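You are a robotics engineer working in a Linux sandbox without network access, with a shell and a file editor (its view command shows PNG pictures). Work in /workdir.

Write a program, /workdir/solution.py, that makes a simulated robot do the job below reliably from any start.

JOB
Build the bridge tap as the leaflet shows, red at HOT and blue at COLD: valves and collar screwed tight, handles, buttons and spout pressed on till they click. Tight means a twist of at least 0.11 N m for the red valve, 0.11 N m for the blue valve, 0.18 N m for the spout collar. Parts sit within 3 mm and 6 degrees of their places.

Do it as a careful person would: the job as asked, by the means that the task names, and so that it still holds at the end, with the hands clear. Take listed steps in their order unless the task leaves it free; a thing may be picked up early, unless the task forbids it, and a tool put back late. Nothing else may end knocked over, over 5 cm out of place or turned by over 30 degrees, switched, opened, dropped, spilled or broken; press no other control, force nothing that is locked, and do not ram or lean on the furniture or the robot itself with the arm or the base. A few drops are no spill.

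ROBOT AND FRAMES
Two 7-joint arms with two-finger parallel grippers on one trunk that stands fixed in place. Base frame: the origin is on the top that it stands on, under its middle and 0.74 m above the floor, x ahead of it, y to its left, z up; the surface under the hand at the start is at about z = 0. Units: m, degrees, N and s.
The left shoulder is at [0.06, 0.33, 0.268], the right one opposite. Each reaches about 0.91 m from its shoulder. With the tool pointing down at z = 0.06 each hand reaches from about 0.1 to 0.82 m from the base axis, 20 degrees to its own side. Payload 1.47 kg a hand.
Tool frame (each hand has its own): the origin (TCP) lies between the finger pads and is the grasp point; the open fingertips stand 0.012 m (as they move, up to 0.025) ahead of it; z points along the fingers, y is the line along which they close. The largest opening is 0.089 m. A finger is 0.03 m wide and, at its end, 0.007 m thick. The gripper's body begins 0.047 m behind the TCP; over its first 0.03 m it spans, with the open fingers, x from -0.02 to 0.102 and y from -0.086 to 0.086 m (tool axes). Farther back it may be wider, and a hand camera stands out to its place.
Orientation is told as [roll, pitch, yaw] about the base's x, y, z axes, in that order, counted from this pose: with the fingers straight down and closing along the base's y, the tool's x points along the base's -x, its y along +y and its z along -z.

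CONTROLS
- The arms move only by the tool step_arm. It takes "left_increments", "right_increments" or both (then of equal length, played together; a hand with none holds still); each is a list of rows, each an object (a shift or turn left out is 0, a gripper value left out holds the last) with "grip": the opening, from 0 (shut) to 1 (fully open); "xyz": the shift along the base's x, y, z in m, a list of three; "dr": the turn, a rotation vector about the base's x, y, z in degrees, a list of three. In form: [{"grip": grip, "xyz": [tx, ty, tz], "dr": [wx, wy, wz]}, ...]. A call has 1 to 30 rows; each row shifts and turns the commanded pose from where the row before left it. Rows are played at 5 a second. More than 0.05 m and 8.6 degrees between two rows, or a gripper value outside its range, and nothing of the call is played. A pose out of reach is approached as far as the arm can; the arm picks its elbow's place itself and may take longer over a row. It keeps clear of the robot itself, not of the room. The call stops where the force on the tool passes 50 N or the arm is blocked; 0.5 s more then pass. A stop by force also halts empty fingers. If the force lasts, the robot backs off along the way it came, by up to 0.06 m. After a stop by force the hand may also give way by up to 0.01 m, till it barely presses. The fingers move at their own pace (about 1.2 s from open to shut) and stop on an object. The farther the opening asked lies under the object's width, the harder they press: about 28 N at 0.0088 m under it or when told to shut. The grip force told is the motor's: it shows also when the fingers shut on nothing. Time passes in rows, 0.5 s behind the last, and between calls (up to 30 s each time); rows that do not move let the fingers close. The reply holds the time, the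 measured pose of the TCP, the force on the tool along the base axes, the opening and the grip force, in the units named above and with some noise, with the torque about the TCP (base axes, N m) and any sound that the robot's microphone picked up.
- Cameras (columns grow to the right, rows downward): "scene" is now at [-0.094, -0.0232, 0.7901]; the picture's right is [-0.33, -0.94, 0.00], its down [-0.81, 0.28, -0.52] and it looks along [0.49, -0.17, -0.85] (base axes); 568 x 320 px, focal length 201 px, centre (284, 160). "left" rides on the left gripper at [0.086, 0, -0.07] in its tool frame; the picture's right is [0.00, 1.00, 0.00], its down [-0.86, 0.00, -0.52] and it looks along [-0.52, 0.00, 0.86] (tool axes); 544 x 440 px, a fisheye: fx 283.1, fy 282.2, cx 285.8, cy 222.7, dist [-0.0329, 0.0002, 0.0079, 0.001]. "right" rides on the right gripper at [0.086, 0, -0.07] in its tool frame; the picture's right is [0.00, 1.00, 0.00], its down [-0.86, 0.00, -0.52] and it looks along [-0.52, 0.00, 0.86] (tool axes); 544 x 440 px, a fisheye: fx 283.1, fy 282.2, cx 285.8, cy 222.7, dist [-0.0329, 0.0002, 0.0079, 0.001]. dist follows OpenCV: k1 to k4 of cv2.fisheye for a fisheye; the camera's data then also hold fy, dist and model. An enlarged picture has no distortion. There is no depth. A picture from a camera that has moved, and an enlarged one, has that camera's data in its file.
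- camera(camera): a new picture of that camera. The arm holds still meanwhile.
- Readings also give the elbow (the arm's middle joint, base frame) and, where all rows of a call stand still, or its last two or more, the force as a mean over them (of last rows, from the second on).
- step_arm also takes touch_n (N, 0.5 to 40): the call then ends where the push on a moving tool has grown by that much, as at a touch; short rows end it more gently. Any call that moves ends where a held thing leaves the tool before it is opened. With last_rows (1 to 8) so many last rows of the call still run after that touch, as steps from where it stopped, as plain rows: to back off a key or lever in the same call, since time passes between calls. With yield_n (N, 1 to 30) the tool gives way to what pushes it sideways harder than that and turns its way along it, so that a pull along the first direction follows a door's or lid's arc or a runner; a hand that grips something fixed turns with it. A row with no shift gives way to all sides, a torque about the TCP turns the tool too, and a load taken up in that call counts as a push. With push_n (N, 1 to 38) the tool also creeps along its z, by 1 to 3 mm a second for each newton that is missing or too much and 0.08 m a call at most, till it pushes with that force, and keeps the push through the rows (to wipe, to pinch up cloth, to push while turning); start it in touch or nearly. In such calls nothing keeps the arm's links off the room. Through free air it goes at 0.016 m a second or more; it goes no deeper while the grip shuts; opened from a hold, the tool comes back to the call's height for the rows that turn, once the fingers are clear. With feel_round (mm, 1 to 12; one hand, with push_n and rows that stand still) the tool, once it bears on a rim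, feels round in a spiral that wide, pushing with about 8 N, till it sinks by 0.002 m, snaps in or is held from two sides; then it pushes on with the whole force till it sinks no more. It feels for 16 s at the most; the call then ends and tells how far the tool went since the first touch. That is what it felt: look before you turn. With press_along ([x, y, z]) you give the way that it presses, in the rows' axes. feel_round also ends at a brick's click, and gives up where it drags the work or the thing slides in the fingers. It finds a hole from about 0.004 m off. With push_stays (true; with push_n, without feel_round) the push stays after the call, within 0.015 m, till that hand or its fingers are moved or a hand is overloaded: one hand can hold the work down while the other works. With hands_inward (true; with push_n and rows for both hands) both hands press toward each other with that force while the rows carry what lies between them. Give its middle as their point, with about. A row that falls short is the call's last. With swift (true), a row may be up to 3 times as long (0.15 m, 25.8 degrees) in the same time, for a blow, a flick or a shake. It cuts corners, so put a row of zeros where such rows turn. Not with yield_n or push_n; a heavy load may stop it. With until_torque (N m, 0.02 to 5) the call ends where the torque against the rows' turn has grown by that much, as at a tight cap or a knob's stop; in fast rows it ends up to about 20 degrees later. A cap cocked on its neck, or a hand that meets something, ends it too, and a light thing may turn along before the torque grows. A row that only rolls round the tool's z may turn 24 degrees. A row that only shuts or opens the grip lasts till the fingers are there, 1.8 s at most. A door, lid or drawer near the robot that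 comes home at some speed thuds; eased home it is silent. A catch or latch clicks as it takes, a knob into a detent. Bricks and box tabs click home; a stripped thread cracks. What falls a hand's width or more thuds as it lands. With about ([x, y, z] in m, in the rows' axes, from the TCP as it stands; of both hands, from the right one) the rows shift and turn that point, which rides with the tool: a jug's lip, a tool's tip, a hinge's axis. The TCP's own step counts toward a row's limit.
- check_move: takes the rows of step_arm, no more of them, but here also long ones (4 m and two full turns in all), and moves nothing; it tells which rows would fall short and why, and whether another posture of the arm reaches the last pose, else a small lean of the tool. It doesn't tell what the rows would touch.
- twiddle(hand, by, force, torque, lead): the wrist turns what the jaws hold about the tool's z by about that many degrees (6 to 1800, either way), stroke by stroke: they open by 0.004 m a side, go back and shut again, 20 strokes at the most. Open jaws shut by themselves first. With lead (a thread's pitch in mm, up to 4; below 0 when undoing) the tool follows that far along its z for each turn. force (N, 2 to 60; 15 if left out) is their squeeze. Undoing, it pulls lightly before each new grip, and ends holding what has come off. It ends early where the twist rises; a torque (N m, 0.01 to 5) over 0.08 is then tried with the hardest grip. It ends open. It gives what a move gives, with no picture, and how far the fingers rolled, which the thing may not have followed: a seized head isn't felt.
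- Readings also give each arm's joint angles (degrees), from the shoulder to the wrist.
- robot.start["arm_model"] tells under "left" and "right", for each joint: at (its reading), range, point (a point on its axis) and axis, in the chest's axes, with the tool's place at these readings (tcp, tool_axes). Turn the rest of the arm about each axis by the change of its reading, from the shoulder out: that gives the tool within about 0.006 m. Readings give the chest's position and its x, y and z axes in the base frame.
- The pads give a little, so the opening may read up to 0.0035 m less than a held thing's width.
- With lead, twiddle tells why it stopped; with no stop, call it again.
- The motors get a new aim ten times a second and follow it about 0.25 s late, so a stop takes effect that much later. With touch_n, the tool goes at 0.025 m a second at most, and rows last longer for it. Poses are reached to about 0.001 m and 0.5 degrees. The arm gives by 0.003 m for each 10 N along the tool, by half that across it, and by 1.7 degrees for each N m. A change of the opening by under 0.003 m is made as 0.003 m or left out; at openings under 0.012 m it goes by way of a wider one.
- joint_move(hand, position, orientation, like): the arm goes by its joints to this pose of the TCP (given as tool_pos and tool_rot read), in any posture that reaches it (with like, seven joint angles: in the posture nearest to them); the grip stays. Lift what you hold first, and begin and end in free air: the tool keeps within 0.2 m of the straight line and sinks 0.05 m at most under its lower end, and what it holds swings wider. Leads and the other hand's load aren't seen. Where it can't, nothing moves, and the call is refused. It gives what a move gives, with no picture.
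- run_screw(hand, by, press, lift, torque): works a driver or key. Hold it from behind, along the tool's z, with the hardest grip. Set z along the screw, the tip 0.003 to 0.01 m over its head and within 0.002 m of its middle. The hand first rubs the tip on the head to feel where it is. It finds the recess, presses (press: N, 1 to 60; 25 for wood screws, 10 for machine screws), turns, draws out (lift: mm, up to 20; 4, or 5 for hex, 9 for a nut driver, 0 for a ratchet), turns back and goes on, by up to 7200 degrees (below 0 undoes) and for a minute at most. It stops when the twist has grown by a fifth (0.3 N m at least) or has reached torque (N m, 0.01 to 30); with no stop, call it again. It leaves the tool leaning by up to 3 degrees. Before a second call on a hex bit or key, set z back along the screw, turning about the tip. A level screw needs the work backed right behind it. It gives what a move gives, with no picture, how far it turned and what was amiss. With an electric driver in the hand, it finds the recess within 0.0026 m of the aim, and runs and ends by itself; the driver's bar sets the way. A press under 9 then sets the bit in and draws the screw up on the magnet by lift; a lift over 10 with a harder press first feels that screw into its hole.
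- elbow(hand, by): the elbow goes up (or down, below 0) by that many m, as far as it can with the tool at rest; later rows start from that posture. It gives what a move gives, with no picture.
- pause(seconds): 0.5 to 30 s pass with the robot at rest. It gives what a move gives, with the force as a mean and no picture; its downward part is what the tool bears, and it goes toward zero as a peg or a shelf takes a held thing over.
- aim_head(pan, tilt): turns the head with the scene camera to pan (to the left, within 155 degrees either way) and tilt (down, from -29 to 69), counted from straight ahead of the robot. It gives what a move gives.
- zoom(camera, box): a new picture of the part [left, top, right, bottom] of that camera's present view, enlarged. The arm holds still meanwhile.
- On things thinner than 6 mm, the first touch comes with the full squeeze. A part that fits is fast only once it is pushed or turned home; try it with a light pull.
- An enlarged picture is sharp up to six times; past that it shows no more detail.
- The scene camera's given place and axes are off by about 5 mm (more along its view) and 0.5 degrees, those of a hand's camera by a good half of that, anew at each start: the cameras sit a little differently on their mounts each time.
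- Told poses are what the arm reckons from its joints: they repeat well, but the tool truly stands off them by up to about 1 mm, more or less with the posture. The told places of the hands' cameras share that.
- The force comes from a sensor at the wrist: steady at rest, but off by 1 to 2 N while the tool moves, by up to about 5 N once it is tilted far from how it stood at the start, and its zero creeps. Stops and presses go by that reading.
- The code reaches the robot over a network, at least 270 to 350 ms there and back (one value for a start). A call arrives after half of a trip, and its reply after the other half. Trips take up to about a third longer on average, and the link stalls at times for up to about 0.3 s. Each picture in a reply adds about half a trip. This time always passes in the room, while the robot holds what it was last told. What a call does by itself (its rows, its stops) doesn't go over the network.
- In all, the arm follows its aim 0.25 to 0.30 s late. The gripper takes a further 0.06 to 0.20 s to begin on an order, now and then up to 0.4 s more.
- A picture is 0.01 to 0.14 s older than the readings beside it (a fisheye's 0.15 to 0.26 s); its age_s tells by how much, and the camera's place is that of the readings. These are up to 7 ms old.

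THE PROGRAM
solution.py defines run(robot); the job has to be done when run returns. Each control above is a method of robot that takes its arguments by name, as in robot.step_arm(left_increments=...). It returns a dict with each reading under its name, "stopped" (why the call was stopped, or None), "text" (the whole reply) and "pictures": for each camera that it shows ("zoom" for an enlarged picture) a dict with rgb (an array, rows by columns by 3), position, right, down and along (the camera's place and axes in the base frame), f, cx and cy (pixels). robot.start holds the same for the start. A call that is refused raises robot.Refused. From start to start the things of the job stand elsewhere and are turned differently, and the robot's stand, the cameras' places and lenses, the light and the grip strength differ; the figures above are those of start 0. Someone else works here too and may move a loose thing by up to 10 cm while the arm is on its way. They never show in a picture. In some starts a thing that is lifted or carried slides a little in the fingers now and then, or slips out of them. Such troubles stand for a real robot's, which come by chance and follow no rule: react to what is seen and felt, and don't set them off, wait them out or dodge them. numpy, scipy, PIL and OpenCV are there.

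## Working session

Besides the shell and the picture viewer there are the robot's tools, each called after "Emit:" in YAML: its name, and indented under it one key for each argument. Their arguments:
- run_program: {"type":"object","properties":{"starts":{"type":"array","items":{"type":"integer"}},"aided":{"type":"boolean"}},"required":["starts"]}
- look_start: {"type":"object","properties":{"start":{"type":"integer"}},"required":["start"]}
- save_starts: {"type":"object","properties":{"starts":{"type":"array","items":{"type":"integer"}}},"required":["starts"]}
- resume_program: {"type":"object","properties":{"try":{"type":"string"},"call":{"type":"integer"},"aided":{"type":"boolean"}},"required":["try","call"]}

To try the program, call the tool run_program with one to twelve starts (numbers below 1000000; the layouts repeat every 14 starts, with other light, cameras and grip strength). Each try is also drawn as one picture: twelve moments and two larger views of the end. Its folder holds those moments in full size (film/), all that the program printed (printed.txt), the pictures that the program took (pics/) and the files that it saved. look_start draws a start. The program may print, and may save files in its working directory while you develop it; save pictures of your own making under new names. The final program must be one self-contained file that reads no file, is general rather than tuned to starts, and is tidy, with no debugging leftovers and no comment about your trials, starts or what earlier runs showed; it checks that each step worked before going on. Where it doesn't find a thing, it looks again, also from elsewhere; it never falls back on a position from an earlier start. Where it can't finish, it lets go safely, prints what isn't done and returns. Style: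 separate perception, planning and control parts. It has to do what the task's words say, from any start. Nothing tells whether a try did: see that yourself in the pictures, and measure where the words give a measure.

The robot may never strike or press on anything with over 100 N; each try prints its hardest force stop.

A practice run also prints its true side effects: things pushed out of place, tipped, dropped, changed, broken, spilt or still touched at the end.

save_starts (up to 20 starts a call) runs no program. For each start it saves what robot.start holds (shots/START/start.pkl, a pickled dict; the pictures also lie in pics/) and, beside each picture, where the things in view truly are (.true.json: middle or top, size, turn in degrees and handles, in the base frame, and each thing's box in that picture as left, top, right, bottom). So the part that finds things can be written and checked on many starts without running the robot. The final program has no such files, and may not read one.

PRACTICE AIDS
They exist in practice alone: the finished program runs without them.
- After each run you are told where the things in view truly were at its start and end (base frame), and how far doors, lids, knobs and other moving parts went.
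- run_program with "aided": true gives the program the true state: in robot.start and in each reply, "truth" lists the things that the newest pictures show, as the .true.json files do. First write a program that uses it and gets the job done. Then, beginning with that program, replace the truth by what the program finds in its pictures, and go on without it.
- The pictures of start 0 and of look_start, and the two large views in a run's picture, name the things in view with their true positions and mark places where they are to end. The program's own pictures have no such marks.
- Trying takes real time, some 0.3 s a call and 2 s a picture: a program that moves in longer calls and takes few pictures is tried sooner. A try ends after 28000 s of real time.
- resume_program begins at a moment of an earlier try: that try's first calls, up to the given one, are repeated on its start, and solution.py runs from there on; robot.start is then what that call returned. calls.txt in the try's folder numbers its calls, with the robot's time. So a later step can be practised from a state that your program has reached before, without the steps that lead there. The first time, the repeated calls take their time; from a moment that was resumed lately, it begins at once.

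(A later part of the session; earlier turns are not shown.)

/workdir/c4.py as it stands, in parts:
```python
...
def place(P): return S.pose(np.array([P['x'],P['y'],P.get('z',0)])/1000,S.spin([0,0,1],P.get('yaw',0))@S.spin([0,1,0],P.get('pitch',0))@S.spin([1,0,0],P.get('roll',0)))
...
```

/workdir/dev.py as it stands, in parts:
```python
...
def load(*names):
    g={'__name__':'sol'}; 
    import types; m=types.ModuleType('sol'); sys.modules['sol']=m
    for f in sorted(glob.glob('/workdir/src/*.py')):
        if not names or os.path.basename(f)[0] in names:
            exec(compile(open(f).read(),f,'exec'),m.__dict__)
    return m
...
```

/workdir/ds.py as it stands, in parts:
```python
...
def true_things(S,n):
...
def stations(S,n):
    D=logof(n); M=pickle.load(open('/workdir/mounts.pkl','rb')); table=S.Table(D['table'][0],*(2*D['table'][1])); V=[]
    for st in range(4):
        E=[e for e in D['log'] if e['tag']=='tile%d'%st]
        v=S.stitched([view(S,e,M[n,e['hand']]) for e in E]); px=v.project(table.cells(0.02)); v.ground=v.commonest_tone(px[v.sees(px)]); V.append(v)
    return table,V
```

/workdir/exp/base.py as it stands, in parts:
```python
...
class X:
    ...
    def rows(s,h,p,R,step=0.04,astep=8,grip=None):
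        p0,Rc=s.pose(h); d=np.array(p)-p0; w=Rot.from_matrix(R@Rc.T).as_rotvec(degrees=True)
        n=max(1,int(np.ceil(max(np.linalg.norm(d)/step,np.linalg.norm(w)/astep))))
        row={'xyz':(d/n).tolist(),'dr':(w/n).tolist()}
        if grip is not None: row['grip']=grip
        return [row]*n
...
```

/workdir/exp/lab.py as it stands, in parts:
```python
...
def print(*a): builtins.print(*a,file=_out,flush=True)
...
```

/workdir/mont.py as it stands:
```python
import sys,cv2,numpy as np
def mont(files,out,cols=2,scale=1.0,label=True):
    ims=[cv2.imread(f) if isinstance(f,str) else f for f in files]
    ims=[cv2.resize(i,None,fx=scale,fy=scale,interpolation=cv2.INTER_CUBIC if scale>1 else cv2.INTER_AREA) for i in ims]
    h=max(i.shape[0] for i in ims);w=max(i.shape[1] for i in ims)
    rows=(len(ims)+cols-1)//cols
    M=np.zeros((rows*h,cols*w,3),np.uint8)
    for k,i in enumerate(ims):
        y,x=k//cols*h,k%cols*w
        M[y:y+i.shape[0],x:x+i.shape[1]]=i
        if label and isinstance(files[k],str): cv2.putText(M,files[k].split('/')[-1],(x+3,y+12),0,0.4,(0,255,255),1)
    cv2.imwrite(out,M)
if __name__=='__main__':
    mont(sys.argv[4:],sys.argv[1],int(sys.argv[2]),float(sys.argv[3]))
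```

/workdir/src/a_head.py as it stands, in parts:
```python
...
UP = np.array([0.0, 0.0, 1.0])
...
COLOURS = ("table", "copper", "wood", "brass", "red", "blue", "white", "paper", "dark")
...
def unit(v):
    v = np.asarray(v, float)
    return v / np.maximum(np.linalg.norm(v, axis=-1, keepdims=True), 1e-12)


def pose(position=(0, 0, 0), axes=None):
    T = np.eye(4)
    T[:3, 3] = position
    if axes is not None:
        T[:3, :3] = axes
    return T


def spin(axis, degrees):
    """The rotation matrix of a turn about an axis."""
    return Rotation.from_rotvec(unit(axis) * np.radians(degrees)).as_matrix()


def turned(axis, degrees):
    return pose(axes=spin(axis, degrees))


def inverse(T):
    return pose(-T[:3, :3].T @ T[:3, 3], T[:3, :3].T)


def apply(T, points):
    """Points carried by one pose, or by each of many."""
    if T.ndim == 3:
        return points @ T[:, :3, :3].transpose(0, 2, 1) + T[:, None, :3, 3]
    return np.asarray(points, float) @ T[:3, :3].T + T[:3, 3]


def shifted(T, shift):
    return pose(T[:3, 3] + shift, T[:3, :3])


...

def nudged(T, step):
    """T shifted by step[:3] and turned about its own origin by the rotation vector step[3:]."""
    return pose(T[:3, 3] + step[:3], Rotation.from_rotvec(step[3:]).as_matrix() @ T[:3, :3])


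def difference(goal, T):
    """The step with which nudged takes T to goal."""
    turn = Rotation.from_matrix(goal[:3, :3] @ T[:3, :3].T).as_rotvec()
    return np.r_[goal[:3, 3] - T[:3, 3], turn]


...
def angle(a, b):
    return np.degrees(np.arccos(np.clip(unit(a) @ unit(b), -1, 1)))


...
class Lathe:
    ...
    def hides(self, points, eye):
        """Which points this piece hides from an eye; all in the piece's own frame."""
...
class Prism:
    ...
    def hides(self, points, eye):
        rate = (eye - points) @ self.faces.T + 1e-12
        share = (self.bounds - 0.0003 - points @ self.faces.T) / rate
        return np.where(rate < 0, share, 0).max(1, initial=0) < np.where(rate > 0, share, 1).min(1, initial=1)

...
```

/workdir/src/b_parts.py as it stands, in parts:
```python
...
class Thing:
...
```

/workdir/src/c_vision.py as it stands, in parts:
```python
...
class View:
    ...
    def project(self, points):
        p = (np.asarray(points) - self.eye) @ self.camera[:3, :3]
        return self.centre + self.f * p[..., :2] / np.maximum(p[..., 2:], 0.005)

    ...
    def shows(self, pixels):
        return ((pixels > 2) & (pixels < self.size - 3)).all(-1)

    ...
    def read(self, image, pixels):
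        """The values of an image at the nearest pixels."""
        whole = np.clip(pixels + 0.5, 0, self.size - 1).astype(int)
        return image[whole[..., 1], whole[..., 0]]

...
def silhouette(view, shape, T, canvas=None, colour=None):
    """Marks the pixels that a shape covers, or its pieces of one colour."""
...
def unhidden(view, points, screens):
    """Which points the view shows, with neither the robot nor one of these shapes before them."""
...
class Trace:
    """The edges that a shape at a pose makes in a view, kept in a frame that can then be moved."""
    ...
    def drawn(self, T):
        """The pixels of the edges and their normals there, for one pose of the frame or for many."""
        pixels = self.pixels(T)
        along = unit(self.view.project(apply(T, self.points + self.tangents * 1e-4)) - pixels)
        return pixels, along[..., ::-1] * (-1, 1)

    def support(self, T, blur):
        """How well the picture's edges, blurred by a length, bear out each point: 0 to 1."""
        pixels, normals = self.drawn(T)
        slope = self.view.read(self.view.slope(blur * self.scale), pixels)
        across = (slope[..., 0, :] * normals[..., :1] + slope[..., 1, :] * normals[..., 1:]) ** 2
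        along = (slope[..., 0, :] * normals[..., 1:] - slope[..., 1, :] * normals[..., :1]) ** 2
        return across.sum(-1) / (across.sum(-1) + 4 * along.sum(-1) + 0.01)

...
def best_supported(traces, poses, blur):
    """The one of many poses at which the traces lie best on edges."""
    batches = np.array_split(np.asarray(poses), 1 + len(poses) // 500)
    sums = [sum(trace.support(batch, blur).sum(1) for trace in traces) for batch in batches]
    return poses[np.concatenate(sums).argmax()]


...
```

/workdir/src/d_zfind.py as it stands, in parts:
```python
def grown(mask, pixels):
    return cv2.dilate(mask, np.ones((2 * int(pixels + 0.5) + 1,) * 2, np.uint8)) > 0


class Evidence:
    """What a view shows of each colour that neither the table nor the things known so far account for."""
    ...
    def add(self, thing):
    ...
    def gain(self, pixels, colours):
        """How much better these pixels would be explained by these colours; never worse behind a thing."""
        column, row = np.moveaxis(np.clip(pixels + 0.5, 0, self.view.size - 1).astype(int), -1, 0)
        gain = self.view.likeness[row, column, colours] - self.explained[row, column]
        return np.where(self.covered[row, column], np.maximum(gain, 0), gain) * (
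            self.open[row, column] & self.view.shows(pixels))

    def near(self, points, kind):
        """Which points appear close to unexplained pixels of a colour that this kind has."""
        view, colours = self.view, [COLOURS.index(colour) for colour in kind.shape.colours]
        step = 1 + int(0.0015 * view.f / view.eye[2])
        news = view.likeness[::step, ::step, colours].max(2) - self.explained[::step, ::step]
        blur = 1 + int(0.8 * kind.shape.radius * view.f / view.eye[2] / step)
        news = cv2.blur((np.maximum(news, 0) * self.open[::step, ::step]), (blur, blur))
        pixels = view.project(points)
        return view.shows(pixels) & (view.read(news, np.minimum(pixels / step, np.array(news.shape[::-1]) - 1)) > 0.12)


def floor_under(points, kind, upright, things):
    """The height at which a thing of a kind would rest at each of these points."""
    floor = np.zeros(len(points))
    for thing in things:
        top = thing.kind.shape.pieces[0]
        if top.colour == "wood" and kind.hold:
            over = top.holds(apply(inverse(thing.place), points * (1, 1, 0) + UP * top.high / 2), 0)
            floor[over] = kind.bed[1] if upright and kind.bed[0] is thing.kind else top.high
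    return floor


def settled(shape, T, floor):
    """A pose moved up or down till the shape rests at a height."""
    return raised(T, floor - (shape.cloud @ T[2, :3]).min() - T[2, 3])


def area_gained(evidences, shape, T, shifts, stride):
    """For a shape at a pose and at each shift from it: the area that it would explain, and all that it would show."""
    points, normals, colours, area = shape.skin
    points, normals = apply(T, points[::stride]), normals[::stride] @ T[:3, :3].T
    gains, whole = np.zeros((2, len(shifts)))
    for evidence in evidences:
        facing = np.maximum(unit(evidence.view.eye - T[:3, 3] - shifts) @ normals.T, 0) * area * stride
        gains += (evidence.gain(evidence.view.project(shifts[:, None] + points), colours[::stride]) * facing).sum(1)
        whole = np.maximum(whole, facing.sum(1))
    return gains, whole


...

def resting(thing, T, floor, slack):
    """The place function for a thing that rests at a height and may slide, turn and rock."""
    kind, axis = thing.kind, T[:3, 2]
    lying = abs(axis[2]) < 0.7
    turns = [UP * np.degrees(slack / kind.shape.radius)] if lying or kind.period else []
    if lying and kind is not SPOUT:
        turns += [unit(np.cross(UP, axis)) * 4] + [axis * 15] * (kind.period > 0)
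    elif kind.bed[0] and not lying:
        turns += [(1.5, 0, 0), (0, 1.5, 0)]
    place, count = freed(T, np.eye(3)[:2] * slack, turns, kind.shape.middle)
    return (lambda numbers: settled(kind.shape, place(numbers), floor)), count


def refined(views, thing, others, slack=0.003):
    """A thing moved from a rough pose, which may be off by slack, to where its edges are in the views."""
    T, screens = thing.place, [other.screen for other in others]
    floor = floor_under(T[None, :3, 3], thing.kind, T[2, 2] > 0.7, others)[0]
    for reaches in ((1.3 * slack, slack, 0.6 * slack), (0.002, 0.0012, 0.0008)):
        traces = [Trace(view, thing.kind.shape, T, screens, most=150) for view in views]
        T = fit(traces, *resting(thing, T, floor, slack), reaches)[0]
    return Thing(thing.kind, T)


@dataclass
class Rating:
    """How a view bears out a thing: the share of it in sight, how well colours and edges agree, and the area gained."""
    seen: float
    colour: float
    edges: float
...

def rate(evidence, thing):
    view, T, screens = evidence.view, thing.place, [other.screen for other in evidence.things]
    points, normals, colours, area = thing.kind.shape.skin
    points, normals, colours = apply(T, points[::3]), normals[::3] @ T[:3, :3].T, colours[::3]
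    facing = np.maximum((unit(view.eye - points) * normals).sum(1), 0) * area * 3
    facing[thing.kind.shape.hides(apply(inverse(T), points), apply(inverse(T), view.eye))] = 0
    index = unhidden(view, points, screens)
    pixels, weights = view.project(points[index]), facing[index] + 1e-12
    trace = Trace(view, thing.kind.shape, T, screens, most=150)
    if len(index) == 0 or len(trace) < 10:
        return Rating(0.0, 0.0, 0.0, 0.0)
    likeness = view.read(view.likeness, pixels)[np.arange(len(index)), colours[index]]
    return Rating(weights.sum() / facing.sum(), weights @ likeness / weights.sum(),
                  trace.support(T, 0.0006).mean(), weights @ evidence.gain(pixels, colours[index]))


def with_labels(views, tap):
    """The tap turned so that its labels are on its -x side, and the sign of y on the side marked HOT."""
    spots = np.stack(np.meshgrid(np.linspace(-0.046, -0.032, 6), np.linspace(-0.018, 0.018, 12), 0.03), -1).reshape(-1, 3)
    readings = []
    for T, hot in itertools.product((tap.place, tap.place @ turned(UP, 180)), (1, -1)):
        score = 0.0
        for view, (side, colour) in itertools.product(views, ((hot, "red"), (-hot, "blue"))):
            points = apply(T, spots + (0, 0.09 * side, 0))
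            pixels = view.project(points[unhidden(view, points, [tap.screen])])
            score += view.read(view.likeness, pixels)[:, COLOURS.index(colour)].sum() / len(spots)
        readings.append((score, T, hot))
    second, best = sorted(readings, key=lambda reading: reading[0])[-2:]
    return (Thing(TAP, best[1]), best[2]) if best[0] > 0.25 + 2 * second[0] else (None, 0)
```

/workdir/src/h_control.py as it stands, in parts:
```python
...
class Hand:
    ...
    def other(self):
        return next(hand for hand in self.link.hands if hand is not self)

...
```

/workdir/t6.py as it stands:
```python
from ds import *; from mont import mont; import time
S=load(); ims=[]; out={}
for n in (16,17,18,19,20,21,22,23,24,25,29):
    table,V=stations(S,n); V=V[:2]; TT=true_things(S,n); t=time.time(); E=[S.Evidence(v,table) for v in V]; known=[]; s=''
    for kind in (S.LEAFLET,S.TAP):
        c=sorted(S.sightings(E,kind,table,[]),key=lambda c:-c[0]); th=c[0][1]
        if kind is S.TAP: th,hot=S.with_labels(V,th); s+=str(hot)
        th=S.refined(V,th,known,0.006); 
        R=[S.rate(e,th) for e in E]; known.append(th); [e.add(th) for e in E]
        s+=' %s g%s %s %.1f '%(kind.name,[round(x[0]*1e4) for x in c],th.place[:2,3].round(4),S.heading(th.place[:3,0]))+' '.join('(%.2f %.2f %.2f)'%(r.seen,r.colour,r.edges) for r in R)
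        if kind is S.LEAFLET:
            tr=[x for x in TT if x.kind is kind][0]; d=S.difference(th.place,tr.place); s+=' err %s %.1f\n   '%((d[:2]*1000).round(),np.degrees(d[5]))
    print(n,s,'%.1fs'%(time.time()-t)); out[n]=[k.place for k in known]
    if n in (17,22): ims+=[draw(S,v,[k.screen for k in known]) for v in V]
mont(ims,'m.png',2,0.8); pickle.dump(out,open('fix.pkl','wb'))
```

View /workdir/m.png

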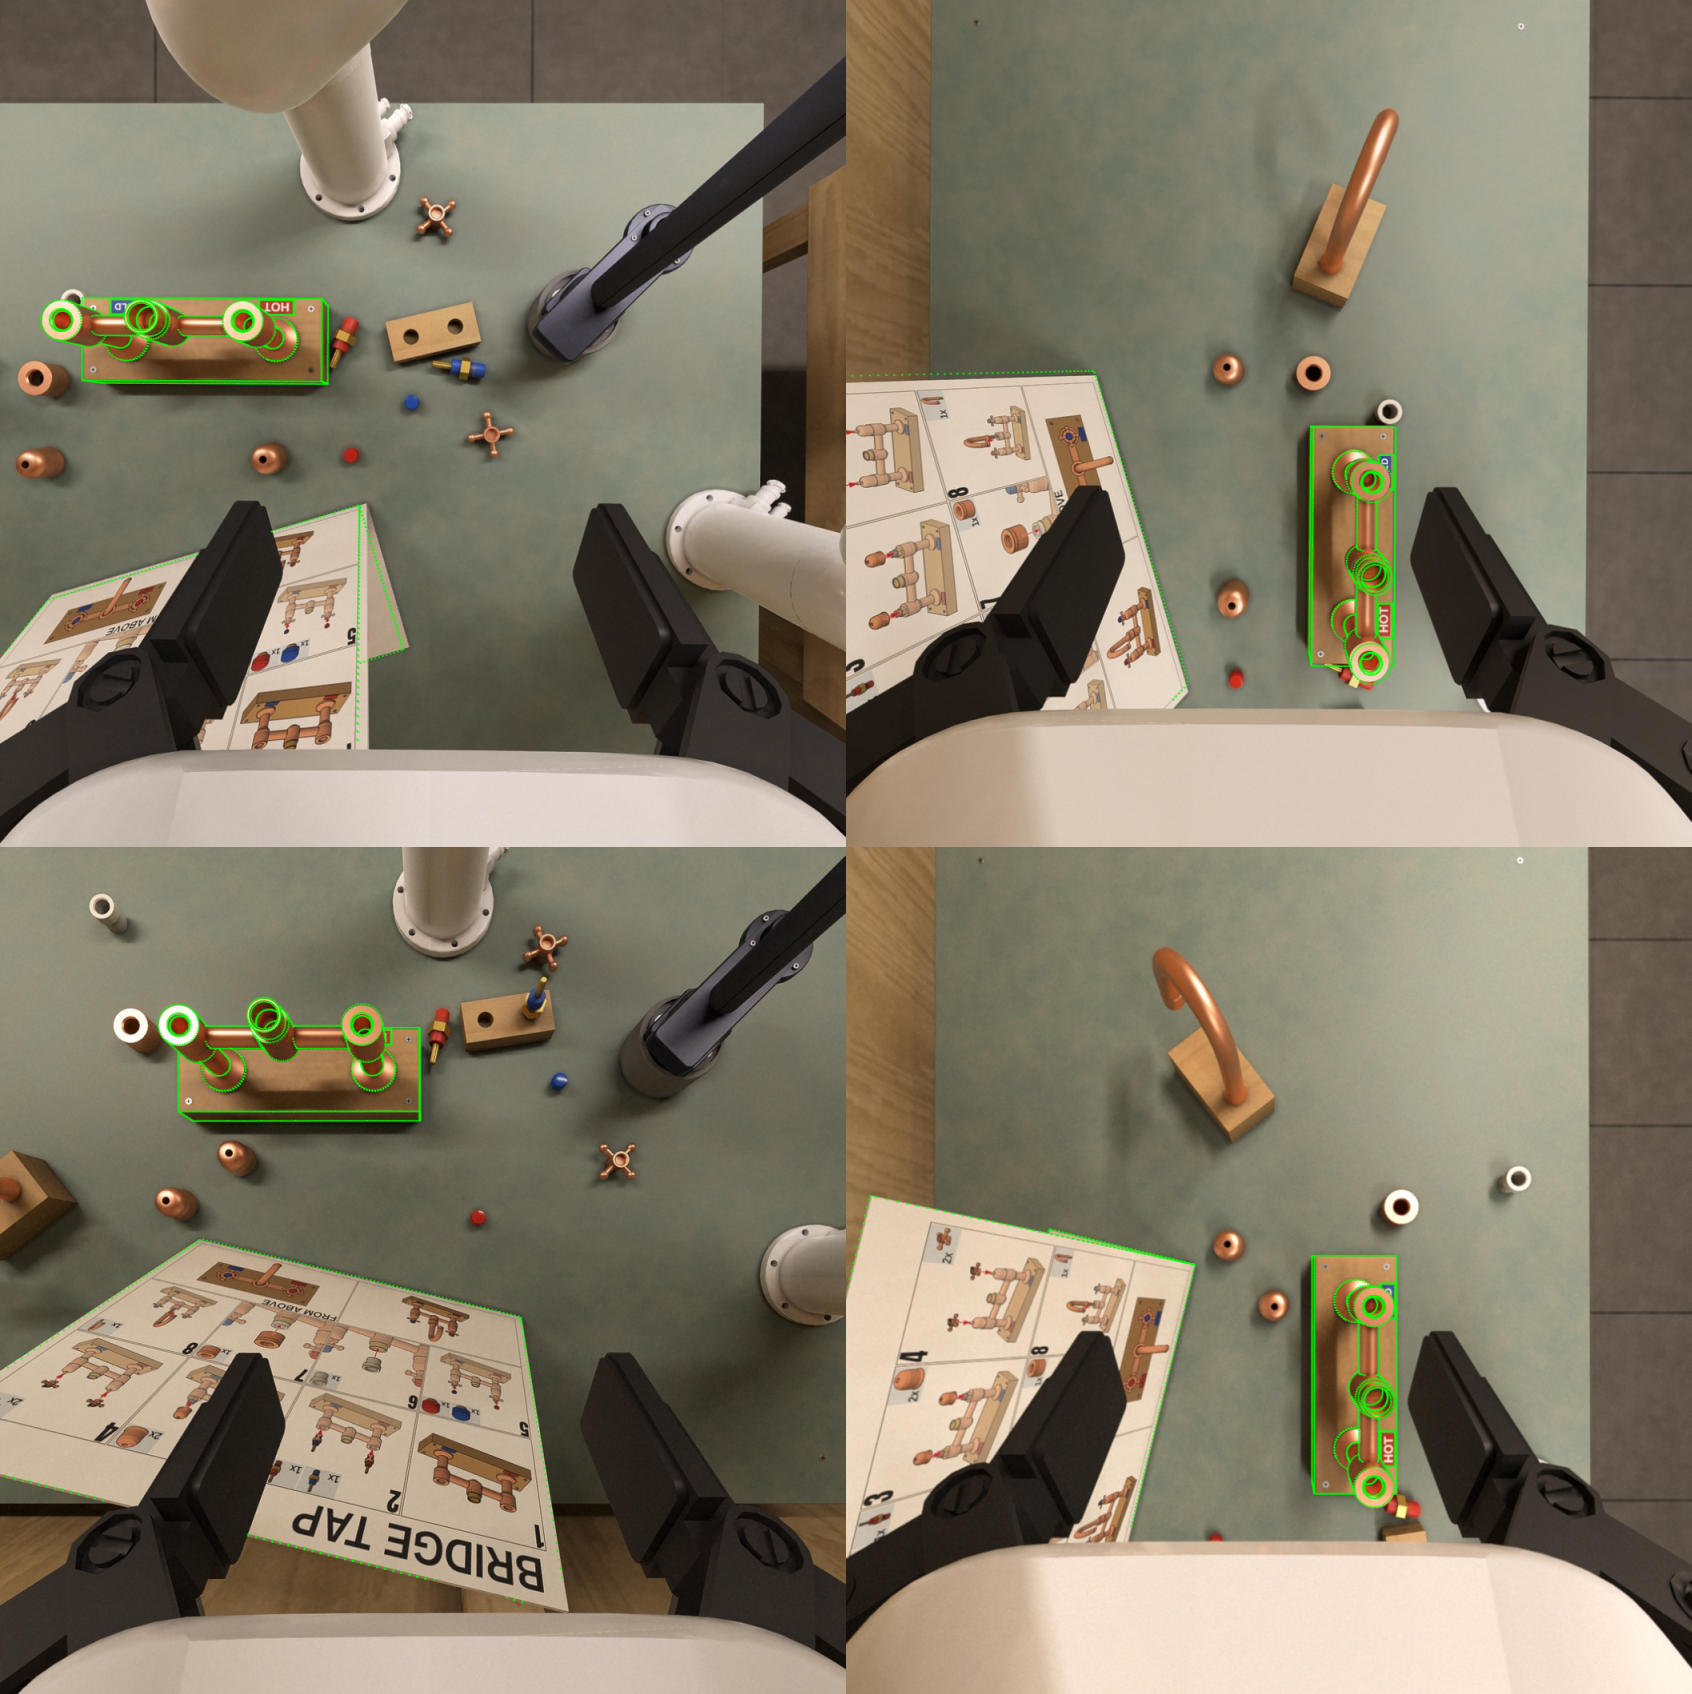

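```bash
cd /workdir && python3 - <<'EOF'
s=open('/workdir/src/d_zfind.py').read()
a=s.index('def area_gained'); b=s.index('def resting')
s=s[:a]+'''def shown(view, shape, T, stride):
    """The surface samples of a shape that face a view, their colours, and the areas that they present to it."""
    points, normals, colours, area = shape.skin
    points, eye = points[::stride], apply(inverse(T), view.eye)
    nearness = np.linalg.norm(eye - shape.middle) / np.linalg.norm(eye - points, axis=1)
    areas = (unit(eye - points) * normals[::stride]).sum(1) * nearness ** 2 * area * stride
    index = np.flatnonzero(areas > 0)
    index = index[~shape.hides(points[index], eye)]
    return points[index], colours[::stride][index], areas[index]


def sharpened(evidences, thing, spacing):
    """A thing slid and turned by up to some grid spacings to where it explains most, and that area."""
    shape, T = thing.kind.shape, thing.place
    pivot, swings = pose(shape.middle), (0, -1, 1, -2, 2) if abs(T[2, 2]) < 0.7 or thing.kind.period else (0,)
    steps = np.array(list(itertools.product(range(-2, 3), range(-2, 3), [0], [0], [0], swings)), float)
    steps[:, 5] *= 1.5 / shape.radius
    for size in (0.7, 0.35, 0.18):
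        poses, gains = nudged(T @ pivot, steps * size * spacing) @ inverse(pivot), 0
        for evidence in evidences:
            points, colours, areas = shown(evidence.view, shape, T, 1)
            gains = gains + evidence.gain(evidence.view.project(apply(poses, points)), colours) @ areas
        T = poses[gains.argmax()]
    return gains.max(), Thing(thing.kind, T)


def sightings(evidences, kind, table, bases):
    """Rough poses at which a thing of a kind would explain much, each with the area that it would."""
    points, normals, colours, _ = kind.shape.skin
    spacing, found = float(np.clip(kind.shape.radius / 12, 0.003, 0.02)), []
    grid = table.cells(spacing)
    for tilt, roll in kind.rests:
        rest = spin((0, 1, 0), tilt) @ spin(UP, roll)
        rest = settled(kind.shape, pose(-rest @ kind.shape.middle * (tilt != 0), rest), 0)
        cells = grid + UP * floor_under(grid, kind, tilt == 0, bases)[:, None]
        middles = cells + UP * apply(rest, kind.shape.middle)[2]
        cells = cells[np.any([evidence.near(middles, kind) for evidence in evidences], axis=0)]
        period, turn = 360 if tilt % 180 else kind.period, np.degrees(1.3 * spacing / kind.shape.radius) + 5
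        poses = [turned(UP, yaw) @ rest for yaw in np.linspace(0, period, max(1, round(period / turn)), endpoint=False)]
        gains, whole = np.zeros((2, len(poses), len(cells)))
        for (k, T), evidence in itertools.product(enumerate(poses), evidences):
            facing = np.maximum(unit(evidence.view.eye - cells) @ T[:3, :3] @ normals[::7].T, 0)
            pixels = evidence.view.project(cells[:, None] + apply(T, points[::7]))
            gains[k] += (evidence.gain(pixels, colours[::7]) * facing).sum(1)
            whole[k] = np.maximum(whole[k], facing.sum(1))
        gains[gains < 0.15 * whole] = 0
        for _ in range(kind.count + 1):
            if gains.max(initial=0) > 0:
                k, cell = np.unravel_index(gains.argmax(), gains.shape)
                gains[:, np.linalg.norm(cells - cells[cell], axis=1) < 0.6 * kind.shape.radius] = 0
                found.append(sharpened(evidences, Thing(kind, shifted(poses[k], cells[cell])), spacing))
    return sorted(found, key=lambda sighting: -sighting[0])


'''+s[b:]
a=s.index('def rate('); b=s.index('def with_labels')
s=s[:a]+'''def rate(evidence, thing):
    view, screens = evidence.view, [other.screen for other in evidence.things]
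    points, colours, areas = shown(view, *thing.screen, 3)
    index, trace = unhidden(view, apply(thing.place, points), screens), Trace(view, *thing.screen, screens, most=150)
    if len(index) == 0 or len(trace) < 10:
        return Rating(0.0, 0.0, 0.0, 0.0)
    pixels, colours, weights = view.project(apply(thing.place, points[index])), colours[index], areas[index]
    likeness = view.read(view.likeness, pixels)[np.arange(len(index)), colours]
    return Rating(weights.sum() / areas.sum(), weights @ likeness / weights.sum(),
                  trace.support(thing.place, 0.0006).mean(), weights @ evidence.gain(pixels, colours))


'''+s[b:]
open('/workdir/src/d_zfind.py','w').write(s)
s=open('/workdir/src/a_head.py').read()
a=s.index('def nudged'); b=s.index('def difference')
s=s[:a]+'''def nudged(T, step):
    """T shifted by step[:3] and turned about its own origin by the rotation vector step[3:]; or by many steps."""
    moved = np.tile(T, step.shape[:-1] + (1, 1))
    moved[..., :3, :3] = Rotation.from_rotvec(step[..., 3:]).as_matrix() @ T[:3, :3]
    moved[..., :3, 3] += step[..., :3]
    return moved


'''+s[b:]
open('/workdir/src/a_head.py','w').write(s)
EOF
python3 t6.py | grep leaflet
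```

```text
16  leaflet g[603, 454] [ 0.5715 -0.1678] -0.9 (0.79 0.93 0.28) (0.15 0.81 0.19) err [  2. -17.] 1.1
17  leaflet g[504, 53] [ 0.5746 -0.0296] 62.0 (0.37 0.92 0.54) (0.42 0.93 0.44) err [-0.  1.] -0.0
18  leaflet g[843, 501] [ 0.5412 -0.071 ] 3.1 (0.98 0.94 0.70) (0.46 0.92 0.79) err [ 1. -1.] 0.1
19  leaflet g[893, 590] [ 0.5485 -0.2444] -2.7 (0.75 0.95 0.72) (0.91 0.91 0.61) err [ 1. -1.] 0.3
20  leaflet g[621, 357] [0.5023 0.0523] 3.5 (0.68 0.94 0.70) (0.19 0.92 0.73) err [0. 0.] 0.5
21  leaflet g[890, 632] [ 0.488  -0.1659] 5.9 (0.94 0.95 0.78) (0.27 0.93 0.43) err [1. 1.] -0.1
22  leaflet g[719, 516] [ 0.5502 -0.0204] 31.3 (0.93 0.94 0.78) (0.60 0.91 0.78) err [1. 1.] 0.3
23  leaflet g[642, 264] [ 0.5714 -0.2165] -19.3 (0.71 0.93 0.76) (0.21 0.86 0.49) err [ 1. -1.] -0.3
24  leaflet g[723, 456] [ 0.5584 -0.0275] -11.1 (0.96 0.94 0.63) (0.28 0.88 0.76) err [ 2. -1.] -0.1
25  leaflet g[857, 550] [ 0.4665 -0.223 ] 6.1 (0.87 0.94 0.67) (0.31 0.91 0.73) err [1. 1.] 0.1
29  leaflet g[640, 437] [0.5716 0.0106] 9.7 (0.84 0.92 0.73) (0.14 0.78 0.55) err [-1. -0.] 0.7
```

```bash
cd /workdir && python3 - <<'EOF'
s=open('/workdir/src/d_zfind.py').read()
a=s.index('def refined'); b=s.index('@dataclass\nclass Rating')
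s=s[:a]+'''def refined(views, thing, others, slack=0.003):
    """A thing moved from a rough pose, which may be off by slack, to where its edges are in the views."""
    shape, T, screens = thing.kind.shape, thing.place, [other.screen for other in others]
    floor = floor_under(T[None, :3, 3], thing.kind, T[2, 2] > 0.7, others)[0]
    if slack > 0.005:
        offsets = np.linspace(-slack, slack, 11)
        steps = np.array(list(itertools.product(offsets, offsets, [0], [0], [0], offsets / shape.radius / 2)))
        T = best_supported([Trace(view, shape, T, screens) for view in views], nudged(T, steps), slack / 8)
    for reaches in ((0.004, 0.003, 0.002), (0.002, 0.0012, 0.0008)):
        traces = [Trace(view, shape, T, screens, most=150) for view in views]
        T = fit(traces, *resting(thing, T, floor), reaches)[0]
    return Thing(thing.kind, T)


'''+s[b:]
s=s.replace("def resting(thing, T, floor, slack):","def resting(thing, T, floor):").replace("np.degrees(slack / kind.shape.radius)","np.degrees(0.003 / kind.shape.radius)").replace("np.eye(3)[:2] * slack, turns","np.eye(3)[:2] * 0.003, turns")
open('/workdir/src/d_zfind.py','w').write(s)
s=open('/workdir/t6.py').read()
s=s.replace("known,0.006)","known,0.02 if kind is S.LEAFLET else 0.008)")
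open('/workdir/t6.py','w').write(s)
EOF
python3 t6.py | grep leaflet | sed 's/.*err//' | tr '\n' ' '
cat > t7.py <<'EOF'
from ds import *; from mont import mont; import time
S=load(); F=pickle.load(open('fix.pkl','rb')); rows=[]
for n in [int(a) for a in sys.argv[2:]]:
    table,V=stations(S,n); TT=true_things(S,n); t0=time.time()
    for st,v in enumerate(V):
        E=S.Evidence(v,table,[S.Thing(S.LEAFLET,F[n][0]),S.Thing(S.TAP,F[n][1])])
        for kinds_ in (S.BLOCKS,S.PARTS):
            G=[]
            for kind in kinds_:
                for g,th in S.sightings([E],kind,table,E.things):
                    th=S.refined([v],th,E.things); r=S.rate(E,th); G.append((th,r))
                    d=[(np.linalg.norm(th.middle-t.middle),S.angle(th.place[:3,2],t.place[:3,2])) for t in TT if t.kind is kind]
                    near=min(TT,key=lambda t:np.linalg.norm(th.middle-t.middle))
                    rows.append(dict(n=n,st=st,kind=kind.name,place=th.place,d=min(d) if d else (9,0),near=near.kind.name,nd=np.linalg.norm(th.middle-near.middle),r=(r.seen,r.colour,r.edges,r.gain)))
            if kinds_ is S.BLOCKS:
                for kind in kinds_:
                    g=[x for x in G if x[0].kind is kind and x[1].edges>0.3 and x[1].colour>0.6 and x[1].seen>0.4]
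                    if g: E.add(max(g,key=lambda x:x[1].gain*x[1].edges)[0])
    print(n,len(rows),'%.1fs'%(time.time()-t0))
pickle.dump(rows,open(sys.argv[1],'wb'))
EOF
export OMP_NUM_THREADS=1 OPENBLAS_NUM_THREADS=1; (python3 t7.py r1.pkl 16 17 18 19 20 21 & python3 t7.py r2.pkl 22 23 24 25 29; wait)
```

```text
 [1. 1.] 0.3  [1. 2.] -0.5  [ 1. -1.] 0.1  [ 1. -1.] 0.3  [ 0. -2.] 0.2  [1. 1.] -0.1  [1. 1.] 0.3  [ 1. -1.] -0.3  [ 2. -2.] -0.2  [1. 1.] 0.1  [-0. -0.] 0.1 22 200 35.8s
23 403 46.4s
24 603 35.7s
25 812 32.4s
29 1012 46.2s
16 206 38.9s
17 408 36.9s
18 609 32.7s
19 811 36.6s
20 1018 53.3s
21 1224 45.3s
```

```bash
cd /workdir && cat > t8.py <<'EOF'
import pickle,numpy as np,cv2
from mont import mont
R=pickle.load(open('r1.pkl','rb'))+pickle.load(open('r2.pkl','rb')); pl=[]
for k in sorted({r['kind'] for r in R}):
    im=np.full((300,400,3),255,np.uint8); cv2.putText(im,k,(5,15),0,0.5,(0,0,0))
    for a in np.arange(0,1.01,0.1): cv2.line(im,(int(a*400),0),(int(a*400),300),(220,220,220) if abs(a-.5)>.01 else (120,120,120)); cv2.line(im,(0,int(a*300)),(400,int(a*300)),(220,220,220) if abs(a-.5)>.01 else (120,120,120))
    e=[]
    for r in R:
        if r['kind']!=k or r['r'][0]<0.3: continue
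        ok=r['d'][0]<0.008 and r['d'][1]<25
        col=(0,160,0) if ok else (255,100,0) if r['d'][0]<0.02 else (0,140,255) if r['nd']<0.03 else (0,0,255)
        if ok: e.append(r['d'][0])
        cv2.circle(im,(int(r['r'][1]*400),int(300-r['r'][2]*300)),3,col,-1 if r['r'][0]>0.7 else 1)
    pl.append(im); print(k,len(e),np.round(np.percentile(e,[50,90,100])*1000,1))
mont(pl,'m.png',4)
EOF
python3 t8.py
```

```text
blue index button 31 [1.9 3.6 6. ]
blue valve 23 [1.9 2.4 3.1]
cross handle 46 [1.7 2.4 3.8]
nylon bush 21 [2.  3.1 3.8]
red index button 35 [1.7 3.2 4.6]
red valve 26 [2.1 2.9 3.5]
spout block 18 [1.9 4.  7.1]
spout collar 30 [1.9 2.5 3.6]
swan neck spout 10 [2.6 3.8 4.8]
valve block 19 [1.7 2.5 3.3]
valve shroud 59 [1.9 3.9 7.8]
```

View /workdir/m.png

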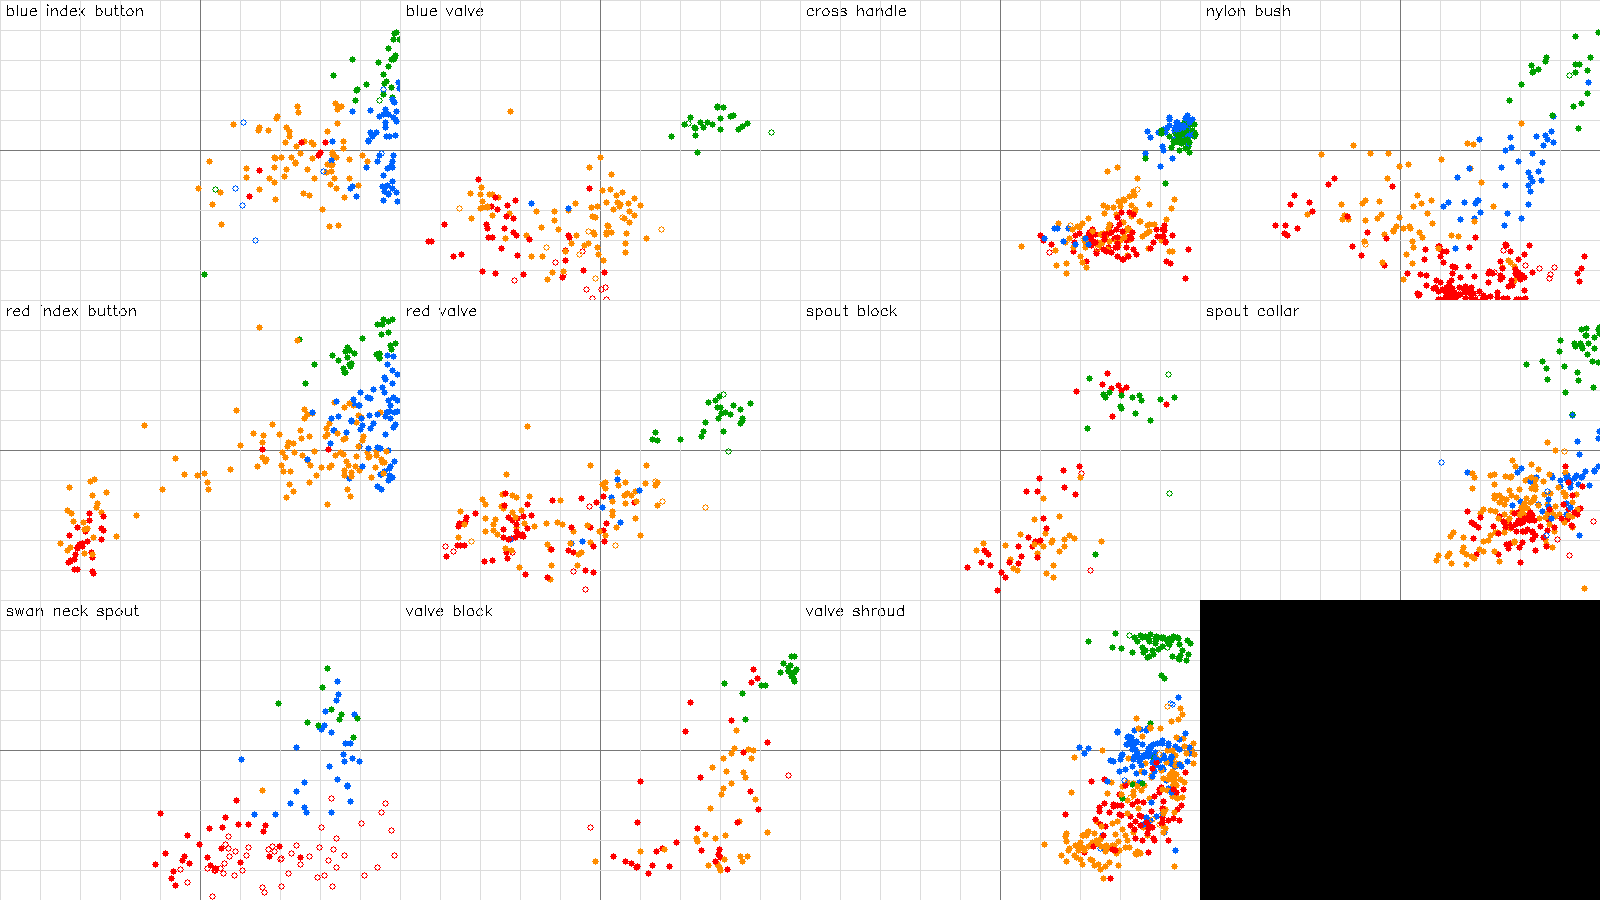

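```bash
cd /workdir && python3 - <<'EOF'
s=open('/workdir/src/d_zfind.py').read()
s=s.replace('''    points, normals, colours, _ = kind.shape.skin
    spacing, found = float(np.clip(kind.shape.radius / 12, 0.003, 0.02)), []
    grid = table.cells(spacing)
''','''    points, normals, colours, area = kind.shape.skin
    spacing, found = spacing_of(kind), []
    grid = table.cells(spacing)
    grid = grid[np.any([evidence.near(grid + UP * 0.015, kind, 2) for evidence in evidences], axis=0) | (spacing > 0.004)]
''')
s=s.replace("@ T[:3, :3] @ normals[::7].T, 0)\n","@ T[:3, :3] @ normals[::7].T, 0) * area * 7\n")
s=s.replace('''                gains[:, np.linalg.norm(cells - cells[cell], axis=1) < 0.6 * kind.shape.radius] = 0
                found.append(sharpened(evidences, Thing(kind, shifted(poses[k], cells[cell])), spacing))
''','''                found.append((gains[k, cell], Thing(kind, shifted(poses[k], cells[cell]))))
                gains[:, np.linalg.norm(cells - cells[cell], axis=1) < 0.6 * kind.shape.radius] = 0
''')
s=s.replace('''def sharpened(evidences, thing, spacing):
    """A thing slid and turned by up to some grid spacings to where it explains most, and that area."""''','''def spacing_of(kind):
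    """How closely the table is searched for a kind of thing."""
    return float(np.clip(kind.shape.radius / 12, 0.003, 0.02))


def sharpened(evidences, thing):
    """A thing slid and turned a little, to where it explains most."""''')
s=s.replace("steps * size * spacing)","steps * size * spacing_of(thing.kind))").replace("return gains.max(), Thing(thing.kind, T)","return Thing(thing.kind, T)")
a=s.index("    def near(self"); b=s.index("def floor_under")
s=s[:a]+'''    def near(self, points, kind, reach=1):
        """Which points appear close to unexplained pixels of a colour that this kind has."""
        view, colours = self.view, [COLOURS.index(colour) for colour in kind.shape.colours]
        step = 1 + int(0.0015 * view.f / view.eye[2])
        news = functools.reduce(np.maximum, (view.likeness[::step, ::step, colour] for colour in colours))
        news = np.maximum(news - self.explained[::step, ::step], 0) * self.open[::step, ::step]
        blur = 1 + int(0.8 * kind.shape.radius * view.f / view.eye[2] / step)
        close = grown(np.uint8(cv2.blur(news, (blur, blur)) > 0.12), 2 * blur * (reach - 1))
        pixels = view.project(points)
        return view.shows(pixels) & view.read(close, np.minimum(pixels / step, np.array(close.shape[::-1]) - 1))


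'''+s[b:]
a=s.index("@dataclass\nclass Rating"); b=s.index("def with_labels")
s=s[:a]+'''@dataclass
class Rating:
    """How a view bears out a thing.

    seen is the share of it in sight, colour and edges tell how well these agree, clear is the share
    of its surroundings that is accounted for, and news the share of it that nothing else explains.
    """
    seen: float = 0.0
    colour: float = 0.0
    edges: float = 0.0
    clear: float = 0.0
    news: float = 0.0
    area: float = 0.0

    @property
    def good(self):
        return self.seen > 0.4 and self.colour > 0.55 and self.edges > 0.42 and self.news > 0.25

    @property
    def sure(self):
        return self.good and self.seen > 0.7 and self.clear > 0.75

    @property
    def merit(self):
        return self.news * self.area * self.edges ** 2 * self.clear


def rate(evidence, thing):
    view, screens = evidence.view, [other.screen for other in evidence.things]
    points, colours, areas = shown(view, *thing.screen, 3)
    index, trace = unhidden(view, apply(thing.place, points), screens), Trace(view, *thing.screen, screens, most=150)
    if len(index) == 0 or len(trace) < 10:
        return Rating()
    pixels, colours, weights = view.project(apply(thing.place, points[index])), colours[index], areas[index]
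    likeness = view.read(view.likeness, pixels)[np.arange(len(index)), colours]
    rim, normals = trace.drawn(thing.place)
    halo = np.vstack([rim + normals * side * 0.003 * trace.scale for side in (-1, 1)])
    inside = [view.read(silhouette(view, *thing.screen), halo + off * 0.002 * trace.scale)
              for off in np.array([(-1, 0), (1, 0), (0, -1), (0, 1)])]
    halo = halo[~np.any(inside, axis=0) & view.read(evidence.open, halo)]
    return Rating(weights.sum() / areas.sum(), weights @ likeness / weights.sum(),
                  trace.support(thing.place, 0.0006).mean(),
                  np.mean(view.read(evidence.explained, halo) > 0.25) if len(halo) else 1.0,
                  weights @ evidence.gain(pixels, colours) / weights.sum(), weights.sum())


def usual(thing):
    """Whether a thing rests as it was set out, and not as it may after a fall."""
    return thing.place[2, 2] > 0.7 or thing.kind.period == 60


def winners(evidence, guesses):
    """Lets rough guesses compete for the unexplained pixels; gives those that hold, with their ratings."""
    queue, won = [(0.8 * gain, thing, None) for gain, thing in guesses], []
    while queue:
        _, thing, rivals = queue.pop(max(range(len(queue)), key=lambda k: queue[k][0]))
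        if rivals is None:
            points, colours, areas = shown(evidence.view, *thing.screen, 7)
            if evidence.gain(evidence.view.project(apply(thing.place, points)), colours) @ areas <= 0.15 * areas.sum():
                continue
            thing = refined([evidence.view], sharpened([evidence], thing), evidence.things)
        rating = rate(evidence, thing)
        if rating.good and rivals == len(won):
            evidence.add(thing)
            won.append((thing, rating))
        elif rating.good:
            queue.append((rating.merit * (1 if usual(thing) else 0.7), thing, len(won)))
    return won


'''+s[b:]
s=s.replace("    inside = [view.read(silhouette(view, *thing.screen), halo + off * 0.002 * trace.scale)\n              for off in np.array([(-1, 0), (1, 0), (0, -1), (0, 1)])]\n","    mask = silhouette(view, *thing.screen)\n    inside = [view.read(mask, halo + off * 0.002 * trace.scale) for off in np.vstack([np.eye(2), -np.eye(2)])]\n")
open('/workdir/src/d_zfind.py','w').write(s)
EOF
cat > t7.py <<'EOF'
from ds import *; from mont import mont; import time
S=load(); F=pickle.load(open('fix.pkl','rb')); rows=[]
for n in [int(a) for a in sys.argv[2:]]:
    table,V=stations(S,n); TT=true_things(S,n); t0=time.time(); out=[]
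    for st,v in enumerate(V):
        fix=[S.Thing(S.LEAFLET,F[n][0]),S.Thing(S.TAP,F[n][1])]; E=S.Evidence(v,table,fix); W=[]
        for kinds_ in (S.BLOCKS,S.PARTS):
            W+=S.winners(E,[g for kind in kinds_ for g in S.sightings([E],kind,table,E.things)])
        for th,r in W:
            d=[(np.linalg.norm(th.middle-t.middle),S.angle(th.place[:3,2],t.place[:3,2]),S.angle(th.place[:3,0],t.place[:3,0])) for t in TT if t.kind is th.kind]
            d=min(d) if d else (9,0,0); ok=d[0]<0.008 and d[1]<25
            rows.append(dict(n=n,st=st,kind=th.kind.name,place=th.place,d=d,r=vars(r),ok=ok,sure=r.sure))
            if not ok and d[0]<9: out.append('  %d WRONG %s d=%.0f a=%.0f/%.0f up=%.1f sure=%d '%(st,th.kind.name,d[0]*1000,d[1],d[2],th.place[2,2],r.sure)+' '.join('%.2f'%x for x in list(vars(r).values())[:5]))
        for t in TT:
            if t.kind is S.LEAFLET or any(th.kind is t.kind and np.linalg.norm(th.middle-t.middle)<0.02 for th,r in W): continue
            r=S.rate(S.Evidence(v,table,fix+[o for o in TT if o is not t and o.kind is not S.LEAFLET]),t)
            if r.seen>0.6: out.append('  %d MISS %s '%(st,t.kind.name)+' '.join('%.2f'%x for x in list(vars(r).values())[:5]))
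    print(n,len(rows),'%.1fs'%(time.time()-t0)+'\n'+'\n'.join(out),flush=True)
pickle.dump(rows,open(sys.argv[1],'wb'))
EOF
export OMP_NUM_THREADS=1 OPENBLAS_NUM_THREADS=1; (python3 t7.py r1.pkl 16 17 18 19 20 21 >o1.txt & python3 t7.py r2.pkl 22 23 24 25 29 >o2.txt; wait); cat o1.txt o2.txt
```

```text
16 29 43.4s
  0 MISS spout block 0.64 0.99 0.57 1.00 0.91
17 66 36.3s
  0 WRONG cross handle d=2 a=180/180 up=-1.0 sure=1 1.00 0.96 0.58 1.00 0.94
  2 WRONG valve shroud d=99 a=93/92 up=-0.0 sure=1 1.00 0.76 0.50 0.92 0.61
  2 WRONG spout collar d=5 a=180/60 up=-1.0 sure=0 0.40 0.60 0.57 1.00 0.26
  3 WRONG red index button d=161 a=0/61 up=1.0 sure=1 0.78 0.90 0.61 1.00 0.87
18 94 32.2s
  1 MISS nylon bush 0.83 0.61 0.57 1.00 0.19
  2 MISS blue index button 0.62 0.83 0.60 1.00 0.11
  3 MISS nylon bush 1.00 0.63 0.69 1.00 0.30
19 127 40.0s
  0 WRONG red index button d=88 a=0/87 up=1.0 sure=1 1.00 0.68 0.58 1.00 0.59
  0 MISS nylon bush 1.00 0.67 0.45 1.00 0.16
  0 MISS red valve 0.97 0.62 0.42 1.00 0.45
  1 MISS swan neck spout 0.82 0.69 0.61 1.00 0.05
  3 WRONG valve shroud d=10 a=92/88 up=-0.0 sure=1 1.00 0.71 0.49 1.00 0.65
  3 MISS swan neck spout 1.00 0.78 0.57 1.00 0.23
  3 MISS spout block 0.64 0.96 0.70 1.00 0.67
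20 162 54.2s
  1 WRONG swan neck spout d=9 a=2/178 up=1.0 sure=1 1.00 0.89 0.62 0.95 0.67
  2 WRONG cross handle d=1 a=180/91 up=-1.0 sure=1 1.00 0.90 0.45 1.00 0.81
  3 MISS valve shroud 1.00 0.91 0.56 0.85 0.85
21 190 50.5s
  0 WRONG cross handle d=2 a=180/180 up=-1.0 sure=1 1.00 0.94 0.57 0.96 0.82
  1 WRONG valve shroud d=9 a=92/88 up=-0.0 sure=1 1.00 0.91 0.44 0.99 0.76
  2 WRONG cross handle d=2 a=180/180 up=-1.0 sure=1 1.00 0.91 0.57 1.00 0.89
  3 WRONG blue index button d=3 a=91/91 up=-0.0 sure=0 0.44 0.61 0.59 0.70 0.56
  3 MISS valve shroud 1.00 0.84 0.66 0.98 0.78
  3 MISS valve shroud 1.00 0.91 0.76 1.00 0.86
22 29 32.9s
  0 MISS nylon bush 1.00 0.56 0.50 1.00 -0.11
  0 MISS spout collar 1.00 0.48 0.73 1.00 0.34
  1 WRONG nylon bush d=149 a=180/41 up=-1.0 sure=0 1.00 0.80 0.59 0.57 0.61
  1 MISS nylon bush 1.00 0.66 0.66 1.00 0.13
  1 MISS spout collar 1.00 0.62 0.85 1.00 0.41
  2 WRONG cross handle d=2 a=180/90 up=-1.0 sure=1 1.00 0.97 0.62 1.00 0.96
23 58 48.0s
  0 WRONG spout collar d=8 a=180/125 up=-1.0 sure=0 0.59 0.60 0.46 0.93 0.48
  1 WRONG red index button d=357 a=0/61 up=1.0 sure=1 0.82 0.76 0.75 1.00 0.27
  1 MISS valve shroud 1.00 0.62 0.78 1.00 0.54
  1 MISS nylon bush 1.00 0.42 0.55 1.00 -0.07
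  3 MISS valve shroud 1.00 0.56 0.73 1.00 0.46
  3 MISS nylon bush 1.00 0.28 0.56 1.00 -0.26
  3 MISS cross handle 0.66 0.94 0.47 1.00 0.86
  3 MISS spout collar 1.00 0.37 0.75 1.00 0.27
24 89 37.0s
  1 WRONG swan neck spout d=13 a=2/178 up=1.0 sure=1 1.00 0.84 0.67 0.98 0.57
  1 WRONG red index button d=334 a=0/96 up=1.0 sure=1 0.84 0.77 0.81 1.00 0.31
  1 MISS nylon bush 1.00 0.79 0.61 1.00 0.37
  3 WRONG swan neck spout d=9 a=2/178 up=1.0 sure=1 0.99 0.83 0.56 1.00 0.55
  3 WRONG red index button d=329 a=180/84 up=-1.0 sure=1 0.84 0.88 0.64 1.00 0.39
  3 MISS nylon bush 1.00 0.70 0.71 1.00 0.29
25 120 32.9s
  0 WRONG cross handle d=2 a=180/90 up=-1.0 sure=1 1.00 0.97 0.59 1.00 0.97
  0 MISS nylon bush 0.70 0.48 0.30 1.00 -0.13
  1 WRONG valve shroud d=7 a=180/0 up=-1.0 sure=1 1.00 0.83 0.47 1.00 0.80
29 146 49.9s
  2 WRONG valve shroud d=119 a=0/42 up=1.0 sure=0 0.51 0.92 0.64 0.96 0.79
  2 WRONG cross handle d=0 a=180/179 up=-1.0 sure=1 0.74 0.96 0.61 1.00 0.75
  2 MISS valve shroud 0.66 0.94 0.03 1.00 0.29
  2 MISS blue index button 0.67 0.87 0.53 1.00 0.25
  3 WRONG valve shroud d=6 a=180/141 up=-1.0 sure=1 1.00 0.91 0.47 0.96 0.81
```

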